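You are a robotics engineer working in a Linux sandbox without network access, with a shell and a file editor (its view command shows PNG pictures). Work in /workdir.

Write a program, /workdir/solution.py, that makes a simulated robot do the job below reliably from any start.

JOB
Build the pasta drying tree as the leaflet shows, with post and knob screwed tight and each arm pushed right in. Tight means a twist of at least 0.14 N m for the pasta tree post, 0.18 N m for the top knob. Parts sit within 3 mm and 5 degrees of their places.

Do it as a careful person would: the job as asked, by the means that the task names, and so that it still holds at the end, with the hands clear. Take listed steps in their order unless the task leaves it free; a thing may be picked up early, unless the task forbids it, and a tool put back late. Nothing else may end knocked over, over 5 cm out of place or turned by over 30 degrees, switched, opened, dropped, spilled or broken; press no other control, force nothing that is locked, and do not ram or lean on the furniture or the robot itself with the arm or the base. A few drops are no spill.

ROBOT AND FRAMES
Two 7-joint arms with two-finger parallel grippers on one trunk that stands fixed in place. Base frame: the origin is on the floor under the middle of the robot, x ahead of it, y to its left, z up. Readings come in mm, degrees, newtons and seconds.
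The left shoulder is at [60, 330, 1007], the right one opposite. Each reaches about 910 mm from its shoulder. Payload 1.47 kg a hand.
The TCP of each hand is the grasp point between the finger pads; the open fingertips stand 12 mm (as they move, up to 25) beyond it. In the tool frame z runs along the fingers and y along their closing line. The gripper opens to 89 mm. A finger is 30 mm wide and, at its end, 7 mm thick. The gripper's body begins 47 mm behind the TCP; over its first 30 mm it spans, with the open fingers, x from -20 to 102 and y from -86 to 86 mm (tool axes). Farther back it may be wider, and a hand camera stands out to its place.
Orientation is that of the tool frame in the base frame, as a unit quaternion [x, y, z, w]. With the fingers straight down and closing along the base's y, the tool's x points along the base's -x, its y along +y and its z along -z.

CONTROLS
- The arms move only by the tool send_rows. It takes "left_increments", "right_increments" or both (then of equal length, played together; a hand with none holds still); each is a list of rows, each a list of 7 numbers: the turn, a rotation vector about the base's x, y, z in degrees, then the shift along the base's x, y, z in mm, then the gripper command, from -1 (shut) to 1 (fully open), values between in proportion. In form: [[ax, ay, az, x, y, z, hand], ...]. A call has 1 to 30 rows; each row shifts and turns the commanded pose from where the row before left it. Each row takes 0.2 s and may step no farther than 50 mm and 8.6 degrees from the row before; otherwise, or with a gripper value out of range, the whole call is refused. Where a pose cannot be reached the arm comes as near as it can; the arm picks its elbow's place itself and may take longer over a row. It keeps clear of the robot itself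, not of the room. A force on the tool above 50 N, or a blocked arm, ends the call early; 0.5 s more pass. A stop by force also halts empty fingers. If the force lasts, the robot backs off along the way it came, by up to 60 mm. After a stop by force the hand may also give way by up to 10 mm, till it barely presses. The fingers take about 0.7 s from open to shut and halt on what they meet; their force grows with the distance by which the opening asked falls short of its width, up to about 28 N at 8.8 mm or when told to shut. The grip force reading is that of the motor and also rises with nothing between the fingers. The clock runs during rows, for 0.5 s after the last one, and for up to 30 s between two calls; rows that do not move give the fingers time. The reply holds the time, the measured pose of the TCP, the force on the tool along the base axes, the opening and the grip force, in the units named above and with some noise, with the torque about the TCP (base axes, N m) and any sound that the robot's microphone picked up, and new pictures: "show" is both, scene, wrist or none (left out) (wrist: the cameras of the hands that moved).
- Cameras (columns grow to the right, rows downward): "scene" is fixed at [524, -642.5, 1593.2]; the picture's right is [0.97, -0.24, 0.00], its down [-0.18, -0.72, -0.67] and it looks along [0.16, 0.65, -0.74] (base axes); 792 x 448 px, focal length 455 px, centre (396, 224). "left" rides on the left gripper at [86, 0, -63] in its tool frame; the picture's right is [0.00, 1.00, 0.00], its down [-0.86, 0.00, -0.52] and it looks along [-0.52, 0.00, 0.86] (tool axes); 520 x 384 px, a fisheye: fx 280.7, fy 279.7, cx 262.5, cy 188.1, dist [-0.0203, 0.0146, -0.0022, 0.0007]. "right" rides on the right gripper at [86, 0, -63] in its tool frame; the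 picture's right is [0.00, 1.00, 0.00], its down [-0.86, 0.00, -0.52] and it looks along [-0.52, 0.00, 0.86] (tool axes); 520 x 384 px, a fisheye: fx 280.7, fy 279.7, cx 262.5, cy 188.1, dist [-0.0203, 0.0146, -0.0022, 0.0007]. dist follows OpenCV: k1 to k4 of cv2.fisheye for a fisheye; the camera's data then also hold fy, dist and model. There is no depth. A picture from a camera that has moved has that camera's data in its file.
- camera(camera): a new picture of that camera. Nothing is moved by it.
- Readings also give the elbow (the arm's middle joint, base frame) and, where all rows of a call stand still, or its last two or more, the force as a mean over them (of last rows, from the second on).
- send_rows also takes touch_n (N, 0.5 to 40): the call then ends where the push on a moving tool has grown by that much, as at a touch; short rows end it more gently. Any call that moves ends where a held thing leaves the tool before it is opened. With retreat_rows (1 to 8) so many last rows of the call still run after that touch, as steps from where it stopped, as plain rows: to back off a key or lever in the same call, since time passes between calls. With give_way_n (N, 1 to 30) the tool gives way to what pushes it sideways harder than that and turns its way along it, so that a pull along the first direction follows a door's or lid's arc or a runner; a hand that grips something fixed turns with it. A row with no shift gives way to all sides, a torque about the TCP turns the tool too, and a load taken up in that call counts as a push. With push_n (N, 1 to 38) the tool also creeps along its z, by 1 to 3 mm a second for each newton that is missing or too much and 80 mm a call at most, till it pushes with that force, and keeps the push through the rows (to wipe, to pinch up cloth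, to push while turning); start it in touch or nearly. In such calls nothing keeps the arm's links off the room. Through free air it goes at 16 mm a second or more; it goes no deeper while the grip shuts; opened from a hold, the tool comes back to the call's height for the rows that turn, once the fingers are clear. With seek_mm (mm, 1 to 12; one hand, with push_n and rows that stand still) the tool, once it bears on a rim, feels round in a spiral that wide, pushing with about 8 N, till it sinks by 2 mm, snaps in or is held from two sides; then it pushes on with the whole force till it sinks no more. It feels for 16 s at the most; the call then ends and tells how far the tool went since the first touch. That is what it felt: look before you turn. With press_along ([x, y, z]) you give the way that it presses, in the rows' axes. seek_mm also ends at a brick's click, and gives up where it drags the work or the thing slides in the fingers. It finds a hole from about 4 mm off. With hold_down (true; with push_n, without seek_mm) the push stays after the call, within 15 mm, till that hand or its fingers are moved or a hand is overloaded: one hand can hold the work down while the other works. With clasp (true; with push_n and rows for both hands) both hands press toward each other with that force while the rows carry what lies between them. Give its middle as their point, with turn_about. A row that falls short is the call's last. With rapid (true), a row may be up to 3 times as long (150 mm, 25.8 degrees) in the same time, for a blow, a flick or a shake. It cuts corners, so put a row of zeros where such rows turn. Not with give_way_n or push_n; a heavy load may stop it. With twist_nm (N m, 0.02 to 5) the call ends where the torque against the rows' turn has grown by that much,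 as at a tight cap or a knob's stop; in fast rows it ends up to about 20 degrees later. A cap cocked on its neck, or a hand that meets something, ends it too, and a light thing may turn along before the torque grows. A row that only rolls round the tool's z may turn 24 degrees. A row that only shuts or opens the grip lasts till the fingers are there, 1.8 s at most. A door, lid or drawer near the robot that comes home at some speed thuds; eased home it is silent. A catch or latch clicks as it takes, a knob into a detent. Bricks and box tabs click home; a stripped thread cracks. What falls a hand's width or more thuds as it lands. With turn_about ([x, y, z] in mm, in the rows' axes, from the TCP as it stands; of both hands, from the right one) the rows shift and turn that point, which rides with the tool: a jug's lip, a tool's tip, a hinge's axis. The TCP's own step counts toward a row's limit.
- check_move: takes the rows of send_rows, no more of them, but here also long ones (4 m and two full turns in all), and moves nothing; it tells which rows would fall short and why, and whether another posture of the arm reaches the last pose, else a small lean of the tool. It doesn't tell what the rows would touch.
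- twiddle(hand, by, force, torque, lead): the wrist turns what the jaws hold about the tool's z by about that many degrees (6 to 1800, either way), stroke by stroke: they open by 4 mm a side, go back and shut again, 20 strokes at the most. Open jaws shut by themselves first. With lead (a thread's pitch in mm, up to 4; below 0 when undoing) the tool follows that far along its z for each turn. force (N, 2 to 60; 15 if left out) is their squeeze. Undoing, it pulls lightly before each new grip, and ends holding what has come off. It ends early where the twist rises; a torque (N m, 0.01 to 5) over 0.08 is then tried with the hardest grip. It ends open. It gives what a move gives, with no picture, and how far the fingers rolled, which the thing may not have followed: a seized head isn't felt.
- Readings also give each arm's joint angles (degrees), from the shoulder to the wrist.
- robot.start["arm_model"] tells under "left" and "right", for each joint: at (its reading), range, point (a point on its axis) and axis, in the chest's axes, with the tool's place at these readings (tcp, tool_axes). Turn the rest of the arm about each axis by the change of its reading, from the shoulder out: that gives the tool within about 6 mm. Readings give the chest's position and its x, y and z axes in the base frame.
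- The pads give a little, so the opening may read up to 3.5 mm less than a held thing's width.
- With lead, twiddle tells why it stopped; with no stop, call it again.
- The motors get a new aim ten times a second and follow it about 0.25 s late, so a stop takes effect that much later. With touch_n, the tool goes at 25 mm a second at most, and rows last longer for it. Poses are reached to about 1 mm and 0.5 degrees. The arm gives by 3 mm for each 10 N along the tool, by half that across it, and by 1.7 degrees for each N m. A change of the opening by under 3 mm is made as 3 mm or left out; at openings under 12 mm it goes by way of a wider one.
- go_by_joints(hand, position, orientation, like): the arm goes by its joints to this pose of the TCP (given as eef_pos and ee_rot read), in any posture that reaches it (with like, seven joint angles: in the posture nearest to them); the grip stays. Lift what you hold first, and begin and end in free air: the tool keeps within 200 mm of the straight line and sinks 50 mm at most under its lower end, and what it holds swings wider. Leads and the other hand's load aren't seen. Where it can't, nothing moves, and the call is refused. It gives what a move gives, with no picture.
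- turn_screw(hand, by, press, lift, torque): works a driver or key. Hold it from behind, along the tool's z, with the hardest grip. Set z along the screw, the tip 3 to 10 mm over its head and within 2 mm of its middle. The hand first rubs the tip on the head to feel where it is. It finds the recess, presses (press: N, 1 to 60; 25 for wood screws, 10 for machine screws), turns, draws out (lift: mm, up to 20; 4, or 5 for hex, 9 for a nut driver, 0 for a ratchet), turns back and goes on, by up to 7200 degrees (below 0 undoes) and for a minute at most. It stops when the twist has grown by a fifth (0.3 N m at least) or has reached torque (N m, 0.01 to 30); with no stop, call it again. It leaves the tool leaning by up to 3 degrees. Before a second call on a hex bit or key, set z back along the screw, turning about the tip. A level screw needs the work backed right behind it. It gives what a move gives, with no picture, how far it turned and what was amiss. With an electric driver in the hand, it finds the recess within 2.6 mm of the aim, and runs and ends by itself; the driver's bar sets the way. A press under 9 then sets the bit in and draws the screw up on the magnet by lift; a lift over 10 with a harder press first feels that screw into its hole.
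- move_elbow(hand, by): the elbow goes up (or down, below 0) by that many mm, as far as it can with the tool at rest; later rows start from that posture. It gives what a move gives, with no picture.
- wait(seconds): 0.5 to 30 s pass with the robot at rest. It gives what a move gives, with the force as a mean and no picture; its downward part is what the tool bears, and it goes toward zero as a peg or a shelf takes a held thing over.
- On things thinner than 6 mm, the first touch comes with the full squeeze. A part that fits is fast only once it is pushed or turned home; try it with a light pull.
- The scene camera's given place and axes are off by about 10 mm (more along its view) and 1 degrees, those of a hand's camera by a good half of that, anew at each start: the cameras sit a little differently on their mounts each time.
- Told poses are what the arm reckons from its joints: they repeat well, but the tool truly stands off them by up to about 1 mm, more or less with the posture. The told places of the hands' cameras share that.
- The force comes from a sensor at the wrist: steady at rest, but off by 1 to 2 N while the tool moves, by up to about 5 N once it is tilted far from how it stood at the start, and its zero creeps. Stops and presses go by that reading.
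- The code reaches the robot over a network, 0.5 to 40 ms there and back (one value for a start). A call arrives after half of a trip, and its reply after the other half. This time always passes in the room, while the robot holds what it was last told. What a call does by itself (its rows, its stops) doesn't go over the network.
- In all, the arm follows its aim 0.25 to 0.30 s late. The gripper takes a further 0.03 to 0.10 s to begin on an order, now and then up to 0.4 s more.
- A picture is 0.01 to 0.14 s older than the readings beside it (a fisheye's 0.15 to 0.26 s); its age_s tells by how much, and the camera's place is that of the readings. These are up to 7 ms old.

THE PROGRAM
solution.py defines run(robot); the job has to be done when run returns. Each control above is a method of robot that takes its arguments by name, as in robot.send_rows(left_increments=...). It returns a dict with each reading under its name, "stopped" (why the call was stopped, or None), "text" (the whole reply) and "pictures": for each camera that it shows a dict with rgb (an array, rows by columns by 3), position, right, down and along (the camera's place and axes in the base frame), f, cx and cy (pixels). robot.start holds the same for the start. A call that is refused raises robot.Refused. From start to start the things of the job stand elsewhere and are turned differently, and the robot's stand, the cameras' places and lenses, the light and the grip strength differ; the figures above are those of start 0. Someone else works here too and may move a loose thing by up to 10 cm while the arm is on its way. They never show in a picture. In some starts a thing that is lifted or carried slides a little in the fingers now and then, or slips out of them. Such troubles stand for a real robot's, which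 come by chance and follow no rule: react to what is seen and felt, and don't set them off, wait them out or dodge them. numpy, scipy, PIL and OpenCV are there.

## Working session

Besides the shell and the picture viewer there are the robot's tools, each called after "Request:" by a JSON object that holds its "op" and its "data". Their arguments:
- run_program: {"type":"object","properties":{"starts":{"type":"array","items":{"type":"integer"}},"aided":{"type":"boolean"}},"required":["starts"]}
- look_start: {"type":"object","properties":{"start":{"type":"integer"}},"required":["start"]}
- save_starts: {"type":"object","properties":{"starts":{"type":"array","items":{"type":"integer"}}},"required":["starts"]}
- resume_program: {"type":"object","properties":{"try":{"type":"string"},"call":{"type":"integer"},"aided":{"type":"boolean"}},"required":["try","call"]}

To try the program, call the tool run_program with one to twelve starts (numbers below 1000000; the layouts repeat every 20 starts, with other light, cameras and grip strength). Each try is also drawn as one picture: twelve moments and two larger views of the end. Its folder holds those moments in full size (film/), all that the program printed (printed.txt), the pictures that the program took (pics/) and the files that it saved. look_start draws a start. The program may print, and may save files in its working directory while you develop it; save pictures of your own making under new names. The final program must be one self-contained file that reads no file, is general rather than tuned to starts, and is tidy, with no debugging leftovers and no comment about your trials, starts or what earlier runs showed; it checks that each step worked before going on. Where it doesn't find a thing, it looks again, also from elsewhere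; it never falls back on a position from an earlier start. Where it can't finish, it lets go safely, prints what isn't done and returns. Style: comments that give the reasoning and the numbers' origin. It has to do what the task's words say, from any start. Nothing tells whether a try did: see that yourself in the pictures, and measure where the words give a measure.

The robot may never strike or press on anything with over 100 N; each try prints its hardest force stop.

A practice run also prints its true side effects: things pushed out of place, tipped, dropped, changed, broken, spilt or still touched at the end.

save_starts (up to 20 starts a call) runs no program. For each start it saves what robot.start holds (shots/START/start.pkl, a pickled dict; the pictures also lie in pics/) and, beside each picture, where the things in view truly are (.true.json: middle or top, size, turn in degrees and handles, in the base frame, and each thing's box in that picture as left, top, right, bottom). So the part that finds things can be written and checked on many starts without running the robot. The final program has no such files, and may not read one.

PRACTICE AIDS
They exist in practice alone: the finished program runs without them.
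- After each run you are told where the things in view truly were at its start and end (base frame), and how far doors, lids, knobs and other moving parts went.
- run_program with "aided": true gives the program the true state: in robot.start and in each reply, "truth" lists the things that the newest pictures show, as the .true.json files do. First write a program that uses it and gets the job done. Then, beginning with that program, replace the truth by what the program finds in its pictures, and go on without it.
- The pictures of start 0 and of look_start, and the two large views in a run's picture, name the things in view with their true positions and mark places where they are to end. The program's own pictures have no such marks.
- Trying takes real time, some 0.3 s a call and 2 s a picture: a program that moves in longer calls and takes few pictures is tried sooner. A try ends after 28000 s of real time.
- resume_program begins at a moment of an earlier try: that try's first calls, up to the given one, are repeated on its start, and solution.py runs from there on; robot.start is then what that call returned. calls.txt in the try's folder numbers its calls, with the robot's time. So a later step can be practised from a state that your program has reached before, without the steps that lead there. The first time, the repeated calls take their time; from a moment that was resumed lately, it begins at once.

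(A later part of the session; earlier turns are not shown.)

```bash
cd /workdir && ls && wc -l src/*.py && cat dev/mk.sh && cat src/a_geo.py
```

```text
__pycache__
dev
old
pics
runs
shots
solution.py
src
start0
v
   99 src/a_geo.py
   92 src/b_parts.py
  374 src/c_view.py
  212 src/d_hand.py
  126 src/e_tree.py
  764 src/f_job.py
 1667 total
#!/bin/sh
# mk.sh final | dev [experiment file]
cd /workdir
if [ "$1" = final ]; then cat src/*.py > solution.py; else cat src/*.py dev/trace.py $2 > solution.py; fi
python -m py_compile solution.py && wc -l solution.py
from collections import namedtuple
from contextlib import suppress

import cv2
import numpy as np
from scipy.spatial import ConvexHull
from scipy.spatial.transform import Rotation

UP = np.array([0.0, 0.0, 1.0])
LEFT, RIGHT = "left", "right"


# ---------------------------------------------------------------- geometry

def vec(*values):
    return np.array(values, float)


def norm(v):
    return float(np.linalg.norm(v))


def unit(v):
    return np.asarray(v, float) / np.linalg.norm(v, axis=-1, keepdims=True)


def turn(axis, degrees):
    return Rotation.from_rotvec(np.asarray(axis, float) * degrees, degrees=True).as_matrix()


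def turn_between(R_from, R_to):
    """Rotation vector (degrees, base axes) that takes one orientation to the other."""
    return Rotation.from_matrix(R_to @ R_from.T).as_rotvec(degrees=True)


def heading(azimuth):
    return vec(np.cos(np.radians(azimuth)), np.sin(np.radians(azimuth)), 0)


def azimuth_of(v):
    return float(np.degrees(np.arctan2(v[1], v[0])))


def wrap(angle, period=360.0):
    return (angle + period / 2) % period - period / 2


def at_height(p, z):
    return vec(p[0], p[1], z)


def lean(azimuth, tilt):
    """Tool orientation: fingers down, leaning `tilt` towards `azimuth`, closing level,
    with the camera on the upper, forward side."""
    return turn(UP, azimuth) @ turn([0, 1, 0], -tilt) @ np.diag([1.0, -1.0, -1.0])


class Pose:
    def __init__(self, p, R=np.eye(3)):
        self.p, self.R = np.array(p, float), np.array(R, float)

    def __call__(self, points):
        return np.asarray(points, float) @ self.R.T + self.p

    def __mul__(self, other):
        return Pose(self(other.p), self.R @ other.R)

    def inverse(self):
        return Pose(-self.p @ self.R, self.R.T)

    def shifted(self, by):
        return Pose(self.p + by, self.R)

    def nudged(self, twist):
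        """Shifted by twist[:3] (mm) and turned about its origin by twist[3:] (degrees)."""
        return Pose(self.p + twist[:3], turn(twist[3:], 1) @ self.R)

    def swung(self, centre, degrees):
        """Turned about the vertical line through `centre`."""
        R = turn(UP, degrees)
        return Pose(centre + R @ (self.p - centre), R @ self.R)

    @property
    def yaw(self):
        return azimuth_of(self.R[:, 0])

    @property
    def axis(self):
        return self.R[:, 2]


def standing(p, yaw=0.0):
    return Pose(p, turn(UP, yaw))


def lying(p, azimuth):
    """A part's pose with its axis level, pointing to `azimuth`."""
    return Pose(p, turn(UP, azimuth) @ turn([0, 1, 0], 90))
```

```bash
cd /workdir && cat src/f_job.py
```

```text
# ---------------------------------------------------------------- grasps

HOVER = 55.0        # from this far over a grasp they pass over whatever lies in the trays
CAMERA = vec(86, 0, -63)
STEEP = 58.0        # the most that the hand can lean at a part in a tray


def aimed_at(target, R, distance):
    """The tool pose of that orientation whose camera has the target in its picture's middle."""
    return Pose(target - R @ (distance * vec(-0.52, 0, 0.86) + CAMERA), R)


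def way_down(hand, tool):
    """From over the trays to just above a grasp. The hand leans forward only at the end: higher
    up that would put the tool in line with the forearm under an upright upper arm, where the
    joints whirl."""
    steep = lean(facing(tool), 22)
    return [hand.within_reach(Pose(at_height(tool.p, z), steep))
            for z in (1000, tool.p[2] + HOVER + 15)] + [tool.shifted(HOVER * UP)]


def grasps(hand, part, pose, tilt):
    """The tool poses and openings that take a resting part so that it can be fitted, best first.
    The TCP lies over the part's middle so that the fingertips keep 2 mm off the tray."""
    ahead = hand.bearing(pose.p)
    if part is POST:        # fingers down, so that the post stands upright in a level hand
        place = pose(vec(0, 0, -30))
        return [(Pose(at_height(place, max(place[2] + 8, TRAY_Z + 27)), lean(azimuth_of(pose.axis), 0)), 48)]
    if part in (LONG, SHORT):
        azimuth = ahead + wrap(azimuth_of(pose.axis) - ahead, 180)
        if is_astray(part, pose):       # by the very tips of the fingers
            return [(Pose(at_height(pose.p, max(pose.p[2], TRAY_Z + 5) + 21.5), lean(azimuth, t)), 24) for t in (0,)]
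        return [(Pose(pose.p + 13.5 * UP, lean(azimuth, tilt)), 24)]
    if is_astray(part, pose):
        # Along its axis with its top towards the robot, if it can be; else only to turn it round.
        off = wrap(azimuth_of(-pose.axis) - ahead, 180 if part is SPACER else 360)
        return [(Pose(at_height(pose.p, TRAY_Z + 31) - 10 * heading(ahead + a), lean(ahead + a, t)), 66)
                for a in (off, wrap(off, 90)) for t in (STEEP, 45) if abs(a) < 60]
    if part.sides:          # across a pair of faces
        period = 360 / part.sides
        first = ahead + wrap(pose.yaw + 90 - ahead, period)
        azimuths = first + period * vec(0, 1, -1, 2, -2)
    else:
        azimuths = ahead + vec(0, 20, -20, 40, -40, 60, -60, 80, -80)
    rise = {SPACER: 12, KNOB: 15}.get(part, 16)
    return [(Pose(pose.p + rise * UP, lean(azimuth, tilt)), part.width + spare)
            for spare in (24, 12) for azimuth in sorted(azimuths, key=lambda a: abs(a - ahead))]


def arm_hold(backwards):
    """An arm's pose in the tool frame, with its tip ahead of the fingers or behind them."""
    tool = Pose(13.5 * UP, lean(180, 25) if backwards else lean(0, 35))
    return tool.inverse() * lying([0, 0, 0], 0)


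def centred(hold, part):
    """A part's pose in the tool frame once the fingers have drawn it to their middle."""
    R = hold.R
    if part.length > 100:       # along the pads, pointing forward
        axis = unit(hold.axis * [1, 0, 1]) * np.sign(hold.axis[0])
        R = np.column_stack([np.cross([0, -1, 0], axis), [0, -1, 0], axis])
    if part.sides:
        R = R @ turn(UP, wrap(azimuth_of(R[1]), 360 / part.sides))
    return Pose(hold.p * [1, 0, 1], R)


# ---------------------------------------------------------------- the job

# A way to screw: the grip's height and width, the hand's leans to choose from, a stroke's sweep
# and its step in a row (degrees), the turns expected, and the twist to be met so many times.
Way = namedtuple("Way", "z width tilts sweep step turns twist times")
UPRIGHT = (10, 15, 20, 25, 30, 35)
# Each part is run down quickly from above, then tightened slowly to 0.06 N m over the job's
# twist, for the sensor's error. The fingers slip on the post's thin part at about 0.2 N m, so
# a level hand tightens it by its thick part.
SCREWING = {POST: (Way(1003, 16, UPRIGHT, 120, 8, 4, 0.12, 2), Way(885, 26, (75,), 40, 1, 0, 0.20, 2)),
            KNOB: (Way(1049, 33, UPRIGHT, 120, 8, 6, 0.13, 2), Way(1047, 33, UPRIGHT, 40, 1, 0, 0.25, 2))}
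PLAY = {POST: 5, KNOB: 6}       # how far over their final height they rest before they are screwed


class Job:
    def __init__(self, robot):
        readings = dict(robot.start)
        self.left, self.right = (Hand(robot, side, readings) for side in (LEFT, RIGHT))
        self.tree = None
        self.trays = {}
        self.places = {}        # where a part of each kind last rested properly
        self.spot = None        # where the tree is to stand
        self.grasps_tried = []
        self.tried = None       # the part or the hole that an unfinished step was working on

    # ---- getting about

    def park(self, hand):
        """Out of the other hand's way, beside the shoulder."""
        if norm(hand.pose.p - hand.rest.p) > 20:
            with suppress(Shortfall):
                if is_level(hand.pose):
                    hand.move(hand.level_rest)
                else:
                    self.rise(hand)
                    hand.move(hand.rest)
        hand.take_posture(hand.rest)

    def other(self, hand):
        return self.right if hand is self.left else self.left

    def call(self, hand):
        """Gets the hand ready for a step."""
        self.park(self.other(hand))
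        self.park(hand)
        return hand

    def rise(self, hand, z=HIGH):
        """Straight up, or towards the shoulder where the arm's reach asks for it."""
        tool = hand.pose
        if tool.p[2] < z - 10:
            hand.move(hand.within_reach(Pose(at_height(tool.p, z), tool.R)), step=30)

    def calibrate(self, hand):
        for y in (120, 0, 240, -120):
            hand.move(Pose([560, y * hand.sign, 1060], lean(0, 31)))
            view = hand.look()
            hand.tint = table_tint(view)
            view = View(view.picture, view.tool, view.gap, hand.mount, hand.tint)
            for foot in guesses(view, FOOT, resting_poses(FOOT), 1, ()):
                if colour_share(view, FOOT, foot) < 0.6:
                    continue
                views = [view]
                # The foot falls in another part of each picture: azimuth, tilt, distance, aim.
                for azimuth, tilt, distance, aside in ((-35, 50, 300, (0, 70)), (0, 20, 260, (-40, 0)),
                                                       (35, 45, 300, (0, -70)), (0, 45, 230, (20, 0))):
                    azimuth += hand.bearing(foot.p)
                    target = standing(foot.p, azimuth)(vec(*aside, 28))
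                    hand.move(aimed_at(target, lean(azimuth, tilt), distance))
                    views.append(hand.look())
                mount, foot, score = calibrate(views, foot)
                if score > 0.3:     # lower if the foot was moved between the pictures
                    hand.mount = mount
                    views[0].remount(mount)
                    return foot, views[0]
        raise Setback("the foot wasn't found")

    def get_ready(self):
        for hand in (self.left, self.right):
            hand.take_posture(hand.rest)
        _, from_right = self.calibrate(self.call(self.right))
        foot, from_left = self.calibrate(self.call(self.left))
        self.tree = Tree(foot)
        # From the arm's model: about here each hand reaches all round the tree.
        self.spot = free_spot([from_right, from_left], foot.p, vec(640, 40, TABLE_Z), 115)
        # The trays lie to the two sides of the foot.
        self.trays = {hand: foot.p + vec(0, 310 * hand.sign, 0) for hand in (self.left, self.right)}

    # ---- picking up

    def survey(self, hand, part):
        """Looks over the hand's tray, then round it, till such a part is seen; then the same for
        one that has fallen. Returns their poses, nearest to the tree first, and all loose parts."""
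        kinds = (POST, LONG) if hand is self.left else (HEX, SQUARE, SPACER, KNOB, SHORT)
        views, built = [], self.tree.things()

        def look_round():
            for dx, dy in ((0, 0), (-70, -130), (70, 110), (70, -130), (-70, 110)):
                spot = self.trays[hand] + vec(dx - 96, dy * hand.sign, 0)
                self.rise(hand)
                hand.move(Pose(at_height(spot, 1070), lean(0, 22)))
                views.append(hand.look())
                yield views[-1], False
            yield from ((view, True) for view in views)

        for view, fallen in look_round():
            loose = [(kind, pose) for kind in kinds if self.missing(kind)
                     for pose in find(view, kind, self.missing(kind), built, fallen and kind is part)]
            poses = [pose for kind, pose in loose if kind is part]
            if poses:
                return sorted(poses, key=lambda p: norm((p.p - self.tree.frame.p)[:2])), loose
        raise Setback(f"no {part.name} was found")

    def missing(self, part):
        if part in (LONG, SHORT):
            hub = HEX if part is LONG else SQUARE
            return hub.sides - sum(filled is hub for filled, _ in self.tree.arms)
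        return int(part not in self.tree.stack)

    def failures(self, tool):
        return sum(norm(tool.p - other.p) < 5 and norm(turn_between(other.R, tool.R)) < 5
                   for other in self.grasps_tried)

    def choose_grasp(self, hand, part, pose, tilt, loose):
        """Of the grasps in reach that keep the hand clear of the other parts, the first among
        those tried least. Returns its tool pose and opening, or None."""
        points = surface([thing for thing in loose if thing[1] is not pose] + self.tree.things())
        for tool, opening in sorted(grasps(hand, part, pose, tilt), key=lambda g: self.failures(g[0])):
            path = [tool.shifted(UP * z) for z in (0, 20, HOVER)]
            if all(hand.reaches(p) and clearance(p, opening, points) > 2 for p in path):
                return tool, opening
        return None

    def pick(self, hand, part, tilt):
        """Takes such a part out of its tray, with the hand leaning that much."""
        for _ in range(8):
            poses, loose = self.survey(hand, part)
            options = [(pose, *grasp) for pose in poses
                       if (grasp := self.choose_grasp(hand, part, pose, tilt, loose))]
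            if not options:
                continue
            pose, tool, hand.opening = min(options, key=lambda option: self.failures(option[1]))
            try:
                hand.move(*way_down(hand, tool))
                self.take(hand, part, pose, tilt, [thing for thing in loose if thing[1] is not pose])
            finally:
                self.grasps_tried.append(tool)
            hand.move(*way_down(hand, hand.pose.shifted(-HOVER * UP))[::-1], step=25)
            if not is_astray(part, pose):
                self.places[part] = pose
                if hand.part:
                    return
            elif hand.part:
                self.put_right(hand)
        raise Setback(f"the {part.name} couldn't be picked up")

    def take(self, hand, part, pose, tilt, neighbours):
        """Someone may move the part meanwhile, so it is looked at again from just above and
        from between the fingers. Ends above it again, with it or without."""
        pose, score = refit(hand.look(), part, pose)
        grasp = score > 0.55 and self.choose_grasp(hand, part, pose, tilt, neighbours)
        if not grasp:
            return
        tool, hand.opening = grasp
        hand.move(tool.shifted(HOVER * UP), exact=True)
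        if not hand.feel(-HOVER * UP, 4):
            hand.move(tool, exact=True)
            seen, score = refit(hand.look(), part, pose)
            if score > 0.45 and norm(seen.p - pose.p) < 3:
                hold = centred(hand.pose.inverse() * seen, part)
                if hand.shut_on(part.width) or is_astray(part, pose) and hand.gap > part.width:
                    hand.part, hand.hold, hand.origin = part, hold, hand.pose
                else:
                    hand.open(grasp[1])
        hand.move(tool.shifted(HOVER * UP), step=12)

    def put_back(self, hand):
        """Sets what the hand holds down where it was taken."""
        origin = hand.origin
        self.park(hand)
        hand.move(*way_down(hand, origin), step=30, exact=True)
        hand.feel(-(HOVER + 3) * UP, 4)
        hand.open(hand.gap + 16)
        hand.move(*way_down(hand, origin)[::-1], step=25)

    def put_right(self, hand):
        """Lays a fallen arm into a free place of its rack. A lying spacer or knob goes to the
        six-sided hub's old place, where the hand can lean backwards: tipped up by 70 degrees,
        it settles on its end. If the grip doesn't allow that, it is laid down ready for it."""
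        part, pose = hand.load[0]
        if part in (LONG, SHORT):
            if part in self.places:
                slot = self.places[part]
                azimuth = wrap(azimuth_of(slot.axis), 180)
                hand.origin = Pose(slot.p + 21.5 * UP, lean(azimuth, 0))
        else:
            spot = self.places[HEX].p
            ahead, tilt = hand.bearing(spot), np.degrees(np.arccos(-hand.origin.axis[2]))
            off = wrap(azimuth_of(-pose.axis) - facing(hand.pose), 180 if part is SPACER else 360)
            if abs(off) < 15 and tilt > STEEP - 3:
                R = lean(ahead, STEEP - 70)
                hand.origin = Pose(at_height(spot, TRAY_Z + part.length / 2) - R @ hand.hold.p, R)
            else:
                azimuth = ahead - np.clip(off, -60, 60)
                hand.origin = Pose(at_height(spot, hand.origin.p[2]), lean(azimuth, tilt))
        self.put_back(hand)

    def check_hold(self, hand, view, others=()):
        """A part may slide in the fingers. A small turn is allowed for; after more, the part is
        held too poorly and has to go back. The eye is good to about 4 mm and, with a long part,
        to 1 degree; it is trusted less with each try."""
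        seen, tool, doubt = hand.seen_load(view, others), hand.pose, len(self.grasps_tried)
        part, pose = hand.load[0]
        turned = turn_between(pose.R, seen.R) @ tool.R[:, 1] if part.length > 100 else 0
        if norm(seen.p - pose.p) > 5 + doubt or abs(turned) > 4 + doubt:
            hand.origin = hand.origin * hand.hold * seen.inverse() * tool
            raise Setback(f"the {part.name} has slid in the fingers")
        if abs(turned) > 1.2:
            hand.hold = Pose([0, 0, 0], turn([0, 1, 0], turned)) * hand.hold

    def show(self, hand):
        """An arm is so thin that the hand's own camera, which looks along the pads, can't tell
        how it lies between them. So the other hand looks at it from the side, over the tree's
        top, and so flatly that the table, which has its colour, isn't behind it."""
        other = self.other(hand)
        self.rise(hand)
        hand.move(Pose([680, 330 * hand.sign, HIGH + 25], lean(0, 31)))
        other.move(Pose([640, 120 * hand.sign, 1180], turn([1, 0, 0], 50 * hand.sign) @ lean(0, 31)))
< truncated lines 295-457 >
...and, TREE_Z[part] + above)
        hand.open(part.width + 20)
        if not self.confirm(hand, part, above, yaw):
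            raise Setback(f"the {part.name} isn't seen on the post")

    def align_hubs(self):
        """The square hub turns freely till the knob is tight. Two of its faces have to be parallel
        to two of the other hub's."""
        tree = self.tree
        for _ in range(3):
            yaw = tree.pose_of(SQUARE).yaw
            skew = wrap(yaw - tree.pose_of(HEX).yaw, 30)
            if abs(skew) < 2.5:
                return
            hand = self.call(self.right)
            ahead = hand.bearing(tree.frame.p)
            self.grip_stack(hand, TREE_Z[SQUARE] + 19, ahead + wrap(yaw - ahead, 90), SQUARE.width)
            hand.swing(tree.frame.p, -skew, step=1.0)
            hand.open(SQUARE.width + 20)
            tree.add(SQUARE, yaw - skew)
            self.inspect(hand, SQUARE)
        raise Setback("the hubs aren't in line")

    def stroke(self, hand, way, sweep):
        """Grips, turns clockwise and lets go. Tells whether it met the twist. Pressing down by
        3 mm, about 4 N, keeps the foot flat and in its place."""
        zero, start = hand.twist, facing(hand.pose)
        if not hand.shut_on(way.width):
            raise Setback("the fingers missed what they were to turn")
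        hand.send([vec(0, 0, 0, 0, 0, -3)])
        # The sensor's zero shifts as the hand turns, by up to 0.02 N m a degree if it is level.
        # So each piece starts afresh, and a stop only counts if it comes early in the stroke and
        # the free hand then reads as before.
        pieces = int(np.ceil(sweep / 40))
        met = any(hand.swing(self.tree.frame.p, -sweep / pieces, way.step, twist_nm=way.twist)
                  for _ in range(pieces))
        hand.send([vec(0, 0, 0, 0, 0, 3)])
        hand.open(way.width + 14)
        return met and wrap(start - facing(hand.pose)) < 30 and hand.twist - zero < 0.05

    def turn_till_stiff(self, part, way):
        """Turns the post or the knob, stroke by stroke. Returns the hand, and whether the twist
        was met as often in a row as the way asks."""
        tree = self.tree

        def at(azimuth, above=0.0):
            return Pose(tree.point(way.z + above), lean(azimuth, tilt))

        # The more upright the hand, the more of a stroke is left to its last joint, and the better
        # it keeps to the axis.
        options = []
        for tilt in way.tilts:
            for hand in (self.left, self.right):
                azimuths = hand.bearing(tree.frame.p) + np.arange(-way.sweep / 2, way.sweep / 2 + 1, 4)
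                options.append(([a for a in azimuths if hand.reaches(at(a, 25))], hand, tilt))
        span, hand, tilt = max(options, key=lambda option: len(option[0]))
        if len(span) < 6:
            raise Setback(f"the {part.name} can't be reached")
        sweep, middle = np.ptp(span), np.mean(span)
        stand_off = at(middle, 45).shifted(-70 * heading(middle))
        self.call(hand)
        hand.opening = way.width + 24
        if is_level(stand_off):
            hand.take_posture(hand.level_rest)
        hand.move(stand_off)
        self.sight_tree(hand)
        hand.move(at(middle, 45), at(middle), step=20)
        met = 0
        for count in range(int(360 * (way.turns + 2) / sweep)):
            hand.move(at(span[-1]), exact=True)
            met = met + 1 if self.stroke(hand, way, sweep) else 0
            tree.add(part, above=PLAY[part] * (1 - count * sweep / 360 / way.turns) if not met and count * sweep < 360 * way.turns else 0)
            if met == way.times:
                break
            if count % 3 == 0:
                hand.move(at(middle))
                hand.raise_elbow()
                self.sight_tree(hand, spin=True)
        hand.move(at(middle), at(middle, 45), stand_off, step=20)
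        return hand, met == way.times

    def screw(self, part):
        quick, slow = SCREWING[part]
        self.turn_till_stiff(part, quick)
        self.tree.add(part)
        hand, tight = self.turn_till_stiff(part, slow)
        if not (tight and self.inspect(hand, part)):
            raise Setback(f"the {part.name} isn't tight and right down")

    # ---- the arms
    # They are a sliding fit and creep out at each jolt, so the tree stays put from here on.

    def aside(self, hand, hub, hole):
        """Where the hole lies as seen from the shoulder: 0 is right behind the post."""
        return wrap(self.tree.hole_azimuth(hub, hole) + 180 - hand.bearing(self.tree.frame.p))

    def plan_arm(self, hand, hub, hole):
        """A near hole is reached from above, with the arm's tip ahead of the fingers. For the
        others the hand rolls about the arm to pass beside the tree, and for the far ones the tip
        is the end behind the fingers. Returns whether the arm is held so, and the roll."""
        aside = self.aside(hand, hub, hole)
        points = surface(self.tree.besides(self.tree.arm_pose(hub, hole)))
        # From the arm's model: these rolls keep the elbow bent and the joints off their stops.
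        for roll in np.interp(abs(aside), (35, 57, 85, 125, 140), (72, 48, 24, 18, 0)) + vec(0, 8, -8, 16):
            plan = abs(aside) < 75, np.sign(aside) * roll
            if (hand.reaches(self.beside(hub, hole, plan, 50, 0))
                    and clearance(self.beside(hub, hole, plan, SEAT, 0), 30, points) > 8):
                return plan
        raise Setback(f"a hole of the {hub.name} can't be reached")

    def beside(self, hub, hole, plan, tip, away):
        """The tool pose for an arm with its tip there, drawn that far away from the arm's line."""
        backwards, roll = plan
        pose = self.tree.arm_pose(hub, hole, tip, roll)
        return pose.shifted(-away * pose.R[:, 0]) * arm_hold(backwards).inverse()

    def come_down(self, hand, goal):
        """Goes over the tree's top to a place beside it."""
        self.rise(hand)
        above = Pose(at_height(goal.p, max(goal.p[2], HIGH + 30)), goal.R)
        hand.move(hand.within_reach(above), goal, step=30)

    def tip(self, hand, hub, hole):
        """How far the tip of the held arm is from the tree's axis."""
        way = heading(self.tree.hole_azimuth(hub, hole))
        return (self.tree.pose_of(hub).p - hand.load[0][1].p) @ way - hand.part.length / 2

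    def push(self, hand, hub, hole):
        """Pushes the held arm on till it goes no further. Unless it is rolled, it catches in the
        hole's mouth. Tells whether it is well inside the hub. The tree tips at 3.8 N, so what is
        left of one push is taken off the next."""
        way, tip = heading(self.tree.hole_azimuth(hub, hole)), self.tip(hand, hub, hole)
        free, bearing = hand.force, 0.0
        for count in range(6):
            touched = hand.worm(way, tip - SEAT + 10, min(3, 3.5 - bearing), (-1) ** count)
            before, tip, bearing = tip, self.tip(hand, hub, hole), (free - hand.force) @ way
            if before - tip < 1 or bearing > 2 or tip < SEAT - 8:
                break
        return (touched or bearing > 2) and tip < hub.width / 2 - 8

    def enter(self, hand, hub, hole, roll):
        """Feels the held arm into the hole. It slides in from within about 1.5 mm, and from a little
        more above if it can dip between the pads. The tries lie on rings round that aim."""
        tree, clear = self.tree, hub.width / 2 + 4
        way = heading(tree.hole_azimuth(hub, hole))
        side = np.cross(UP, way)
        aim = tree.arm_pose(hub, hole, clear, roll).shifted((1.6 * np.cos(np.radians(roll)) - 1) * UP)
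        for above, aside, _ in [(0, 0, 0), *ring(1.8, 0, 5), *ring(3.6, 0, 9)]:
            hand.move(aim.shifted(aside * side + above * UP) * hand.hold.inverse(), step=10, exact=True)
            free = hand.force
            inside, tip = self.push(hand, hub, hole), self.tip(hand, hub, hole)
            passed_by = tip < SEAT - 8
            if inside and not passed_by:
                return
            hand.shift(-way * (clear - tip), step=4)
            if (hand.force - free) @ way > 2:       # it is fast in the hole, and the tree came along
                hand.open(26)
                raise TreeLost(f"a {ARM_OF[hub].name} stuck in its hole")
            if passed_by:
                break
        hand.shift(-way * 15)
        raise Setback(f"a {hand.part.name} didn't go in")

    def push_home(self, hand, hub, hole, plan, tip):
        """An arm that went in askew binds short of the hole's floor. A fresh grip frees it for
        the last push. The hand then leaves along its fingers. Tells whether it felt the floor."""
        part = ARM_OF[hub]
        hand.open(26)
        hand.move(self.beside(hub, hole, plan, tip, 0).shifted(-UP), step=10, exact=True)
        home = hand.shut_on(part.width)
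        if home:
            hand.part, hand.hold = part, arm_hold(plan[0])
            home = self.push(hand, hub, hole)
        hand.open(30)
        hand.move(self.beside(hub, hole, plan, SEAT + 1, 40), step=15)
        hand.move(self.beside(hub, hole, plan, 40, 110), step=30)
        return home

    def look_down(self, hand, hub, hole, aside=50):
        """Looks straight down on an arm's place, so that its droop doesn't count. The camera is
        that far off its line, to the shoulder's side, lest it merge with an arm beneath."""
        tree = self.tree
        azimuth, way = hand.bearing(tree.frame.p), heading(tree.hole_azimuth(hub, hole))
        side = np.cross(way, UP) * np.copysign(1, self.aside(hand, hub, hole))
        self.rise(hand, HIGH + 30)
        upright = Pose(at_height(hand.pose.p, HIGH + 30), lean(azimuth, 31))
        lookout = aimed_at(tree.point(1000) - 80 * way + aside * side, upright.R, 190)
        hand.opening = WIDE
        hand.move(hand.within_reach(upright), hand.within_reach(lookout))
        return self.sight_tree(hand, spin=True)

    def sight_arm(self, hand, hub, hole):
        """How far the tip of the hole's arm is from the axis, or None if no arm is seen."""
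        for aside in (50, -50):
            tip = self.tree.tip_of(self.look_down(hand, hub, hole, aside), hub, hole)
            if tip is not None:
                return tip
        return None

    def insert(self, hand, hub, hole, plan):
        """Fetches an arm and puts it into the hole. Ends holding it."""
        tree, part = self.tree, ARM_OF[hub]
        backwards, roll = plan
        self.pick(hand, part, 25 if backwards else 35)
        self.show(hand)
        if backwards:
            hand.hold = hand.hold * Pose([0, 0, 0], turn([1, 0, 0], 180))
        # From here the camera sees the hub past the fingers.
        tip = -part.length / 2 - 25 if backwards else 40
        self.come_down(hand, self.beside(hub, hole, plan, tip, 130))
        # This slanting view is good to 2 mm only, the one from above to 1.
        before = tree.frame
        self.sight_tree(hand)
        if norm(tree.frame.p - before.p) < 4:
            tree.frame = before
        self.tried = hole
        hand.move(self.beside(hub, hole, plan, 50, 35), self.beside(hub, hole, plan, 42, 0), step=25)
        self.enter(hand, hub, hole, roll)
        hand.origin = None
        tree.arms.add((hub, hole))

    def add_arm(self, hand, hub):
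        """The farthest free hole comes first, so that no arm is in the hand's way."""
        tree, part = self.tree, ARM_OF[hub]
        self.call(hand)
        hole, tip = self.tried, None
        if hole is None:
            hole = min(tree.free_holes(hub), key=lambda h: abs(self.aside(hand, hub, h)))
            if self.missing(part) == hub.sides:     # so that this hand's own camera places the tree
                self.look_down(hand, hub, hole)
        else:
            tip = self.sight_arm(hand, hub, hole)
        plan = self.plan_arm(hand, hub, hole)
        if tip is not None:
            tree.arms.add((hub, hole))
        if (hub, hole) not in tree.arms:
            self.insert(hand, hub, hole, plan)
            tip = self.tip(hand, hub, hole)
        # The eye is good to about 2 mm. If it still doubts, three pushes to the floor outweigh it.
        for count in range(3):
            if not hand.part:
                hand.opening = 26
                self.come_down(hand, self.beside(hub, hole, plan, 40, 110))
                hand.move(self.beside(hub, hole, plan, tip or SEAT, 40), step=25)
            felt = self.push_home(hand, hub, hole, plan, tip or SEAT)
            tip = self.sight_arm(hand, hub, hole)
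            if tip is None and not felt:
                tree.arms.discard((hub, hole))
                break
            if tip is not None and tip < SEAT + 2 or felt and count == 2:
                return
        raise Setback(f"a {part.name} isn't right in")

    # ---- the whole

    def back_off(self):
        """Leaves both hands empty and parked: loose parts go back, the tree is let go."""
        for hand in (self.left, self.right):
            for _ in range(3):
                with suppress(Setback):
                    if hand.part and hand.origin:
                        self.put_back(hand)
                    if not hand.opening:
                        hand.open(min(hand.gap + 20, WIDE))
                    if self.tree and clearance(hand.pose, hand.gap, surface(self.tree.things())) < 15:
                        hand.shift(-60 * hand.pose.axis)
                    self.park(hand)
                    break

    def attempt(self, step, *details):
        self.tried, self.grasps_tried, lost = None, [], False
        for tries_left in range(6)[::-1]:
            try:
                if lost:
                    self.find_tree()
                return step(*details)
            except Setback as trouble:
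                lost = isinstance(trouble, TreeLost)
                self.back_off()
                if not tries_left:
                    raise

    def steps(self):
        """The leaflet's steps."""
        yield "finding the foot", self.get_ready
        yield "the post on the foot", self.set_post
        yield "the post tight", self.screw, POST
        yield "the tree in reach", self.place_tree
        for part in (HEX, SPACER, SQUARE, KNOB):
            yield f"the {part.name} on the post", self.thread, part
        yield "the hubs in line", self.align_hubs
        yield "the knob tight", self.screw, KNOB
        yield "the tree turned for the arms", self.place_tree
        for hand, hub in ((self.left, HEX), (self.right, SQUARE)):
            for number in range(hub.sides):
                yield f"{ARM_OF[hub].name} {number + 1}", self.add_arm, hand, hub


def run(robot):
    job = Job(robot)
    steps = list(job.steps())
    try:
        while steps:
            job.attempt(*steps[0][1:])
            steps.pop(0)
    except Setback as trouble:
        print(f"Gave up: {trouble}. Not done:", ", ".join(step[0] for step in steps))
    job.back_off()
```

```bash
cd /workdir && sed -n 290,460p src/f_job.py
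```

```text
        top, and so flatly that the table, which has its colour, isn't behind it."""
        other = self.other(hand)
        self.rise(hand)
        hand.move(Pose([680, 330 * hand.sign, HIGH + 25], lean(0, 31)))
        other.move(Pose([640, 120 * hand.sign, 1180], turn([1, 0, 0], 50 * hand.sign) @ lean(0, 31)))
        view = other.look()
        self.park(other)
        body = Part("hand", "dark", 0, [box(*b) for b in hand_boxes(hand.gap)])
        self.check_hold(hand, view, [(body, hand.pose)])

    def sight_tree(self, hand, spin=False):
        """Looks at the tree from where the hand is."""
        view = hand.look()
        if not self.tree.locate(view, hand.load, spin):
            raise TreeLost("the tree isn't where it was")
        return view

    def find_tree(self):
        """Looks for the tree afresh from above, in case it has been moved."""
        hand, tree = self.call(self.right), self.tree
        for y in (0, 120, -120):
            hand.move(Pose([560, y, HIGH + 30], lean(0, 31)))
            view, before = hand.look(), tree.frame
            for foot in guesses(view, FOOT, resting_poses(FOOT), 1, ()):
                tree.frame = Pose(foot.p, before.R)
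                if tree.locate(view, spin=True):
                    if SQUARE in tree.stack:    # it hides the other hub from above
                        self.inspect(hand, HEX)
                    return
                tree.frame = before
        raise TreeLost("the tree wasn't found again")

    # ---- the stack

    def over_tree(self, hand, z, azimuth, back=0.0):
        """The tool pose that holds its part upright on the tree's axis, or `back` short of it."""
        tool = standing(self.tree.point(z)) * hand.hold.inverse()
        return tool.swung(self.tree.frame.p, azimuth - facing(tool)).shifted(-back * heading(azimuth))

    def lower(self, hand, z):
        """Lowers the part till it rests, which has to be at about that height. Where it catches
        on an edge, ever wider circles find the way; the foot would slide under a harder search."""
        def left():
            return hand.load[0][1].p[2] - z

        start, catches, level = hand.pose, 0, np.inf
        for _ in range(15):
            if left() < 10 or not hand.feel((7 - left()) * UP, 4):
                hand.feel(-(left() + 7) * UP, 3, step=1.5)
            catches, level = catches + 1 if level - left() < 2 else 1, left()
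            if level < 2.5 or catches > 3:
                break
            hand.stir(catches + 0.5, 2)
        # The post's place in the fingers is known to 2.5 mm; on its hole's rim it is 6 too high.
        if not -6 < left() < 4:
            part = hand.part
            hand.shift(3 * UP)
            if hand.feel(start.p - hand.pose.p, 6):     # jammed: the tree mustn't be lifted by it
                hand.open(part.width + 20)
            raise Setback(f"the {part.name} didn't go on")

    def inspect(self, hand, part, above=0.0):
        """Looks at a part of the stack from the side, then from two other sides if need be.
        Tells whether it is there, standing about that much over its final height."""
        tree = self.tree
        if is_level(hand.pose):
            self.park(hand)
        for aside in (0, 25, -25):
            azimuth = hand.bearing(tree.frame.p) + aside
            self.rise(hand)
            hand.move(aimed_at(tree.point(max(TREE_Z[part], 970)) - 110 * heading(azimuth),
                               lean(azimuth, 40), 200))
            view = self.sight_tree(hand, spin=True)
            for hub in {HEX, SQUARE} & set(tree.stack):
                tree.add(hub, tree.pose_of(hub).yaw + tree.turn_of(view, hub))
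            z = tree.height_of(view, part)
            if z and abs(z - TREE_Z[part] - above) < 3:
                return True
        return False

    def confirm(self, hand, part, above=0.0, yaw=0.0):
        """Takes the part into the tree's model, provided that it is seen there."""
        self.tree.add(part, yaw, above)
        seen = False
        try:
            seen = self.inspect(hand, part, above)
        finally:
            if not seen:
                del self.tree.stack[part]
        return seen

    def set_post(self):
        hand = self.call(self.left)
        if self.tried is POST and self.confirm(hand, POST, PLAY[POST]):
            return
        self.pick(hand, POST, 0)
        azimuth = hand.bearing(self.tree.frame.p)
        hand.take_posture(hand.level_rest)
        stand_off = Pose(self.over_tree(hand, 960, azimuth, back=70).p, lean(azimuth, 70))
        hand.move(stand_off, step=25)
        self.check_hold(hand, self.sight_tree(hand))
        self.tried = POST
        hand.move(self.over_tree(hand, 945, azimuth), self.over_tree(hand, 927, azimuth),
                  step=20, exact=True)
        self.lower(hand, TREE_Z[POST] + PLAY[POST])
        hand.open(60)
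        hand.move(stand_off, step=20)
        if not self.confirm(hand, POST, PLAY[POST]):
            raise Setback("the post isn't seen on the foot")

    def place_tree(self):
        """Stands the tree on its spot, with a hole of each hub pointing straight away from the
        robot: then none lies right behind the post for either shoulder."""
        tree = self.tree
        # It is lifted by its top: the knob, or the post's thin part.
        part, z, width = (KNOB, 1047, KNOB.width) if KNOB in tree.stack else (POST, 1000, 16)
        for _ in range(4):
            skew = tree.skew()
            if norm(self.spot - tree.frame.p) < 12 and abs(skew) < 6:
                return
            hand = self.call(self.left if tree.frame.p[1] > 0 else self.right)
            azimuth = hand.bearing(tree.frame.p) + skew / 2
            self.grip_stack(hand, z, azimuth, width)
            try:
                hand.shift(15 * UP, step=4)
                tree.frame = standing(self.spot, tree.frame.yaw - skew)
                hand.move(Pose(tree.point(z + 15), lean(azimuth - skew, 35)),
                          step=8, turn_step=2, exact=True)
                hand.feel(-18 * UP, 9, step=2)      # till the table bears its 9 N
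            except Setback as trouble:
                raise TreeLost(trouble)
            hand.open(width + 28)
            if not self.inspect(hand, part):
                break
        raise Setback("the tree isn't seen at its new place")

    def grip_stack(self, hand, z, azimuth, width):
        """Takes hold of the stack at that height, from above."""
        def at(height, back=0.0):
            return Pose(self.tree.point(height) - back * heading(azimuth), lean(azimuth, 35))

        hand.opening = width + 28
        hand.move(at(HIGH + 10, 60), at(z + 45, 60))
        self.sight_tree(hand)
        hand.move(at(z + 45), at(z), step=20, exact=True)
        if not hand.shut_on(width):
            raise Setback("the fingers missed the tree")

    def thread(self, part):
        """Puts a hub, the spacer or the knob on the post."""
        hand, tree = self.call(self.right), self.tree
        above = PLAY.get(part, 0)
        yaw = tree.pose_of(HEX).yaw if part is SQUARE else 0
        if self.tried is part and self.confirm(hand, part, above, yaw):
            return
        # The six-sided hub goes far down the post, which must pass the palm.
        self.pick(hand, part, {HEX: 56, SPACER: 40}.get(part, 35))
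        z = TREE_Z[POST] + 130 - part.low + 10      # the post's stud ends 130 over its middle
        azimuth = hand.bearing(tree.frame.p)
        if part.sides:
            azimuth += wrap(yaw - (self.over_tree(hand, z, azimuth) * hand.hold).yaw, 360 / part.sides)
        stand_off = Pose(self.over_tree(hand, z + 10, azimuth, back=70).p, lean(azimuth, 35))
        self.rise(hand, stand_off.p[2] + 10)
        hand.move(stand_off, step=30)
        self.check_hold(hand, self.sight_tree(hand))
        self.tried = part
        hand.move(self.over_tree(hand, z, azimuth), step=20, exact=True)
        self.lower(hand, TREE_Z[part] + above)
        hand.open(part.width + 20)
        if not self.confirm(hand, part, above, yaw):
            raise Setback(f"the {part.name} isn't seen on the post")
```

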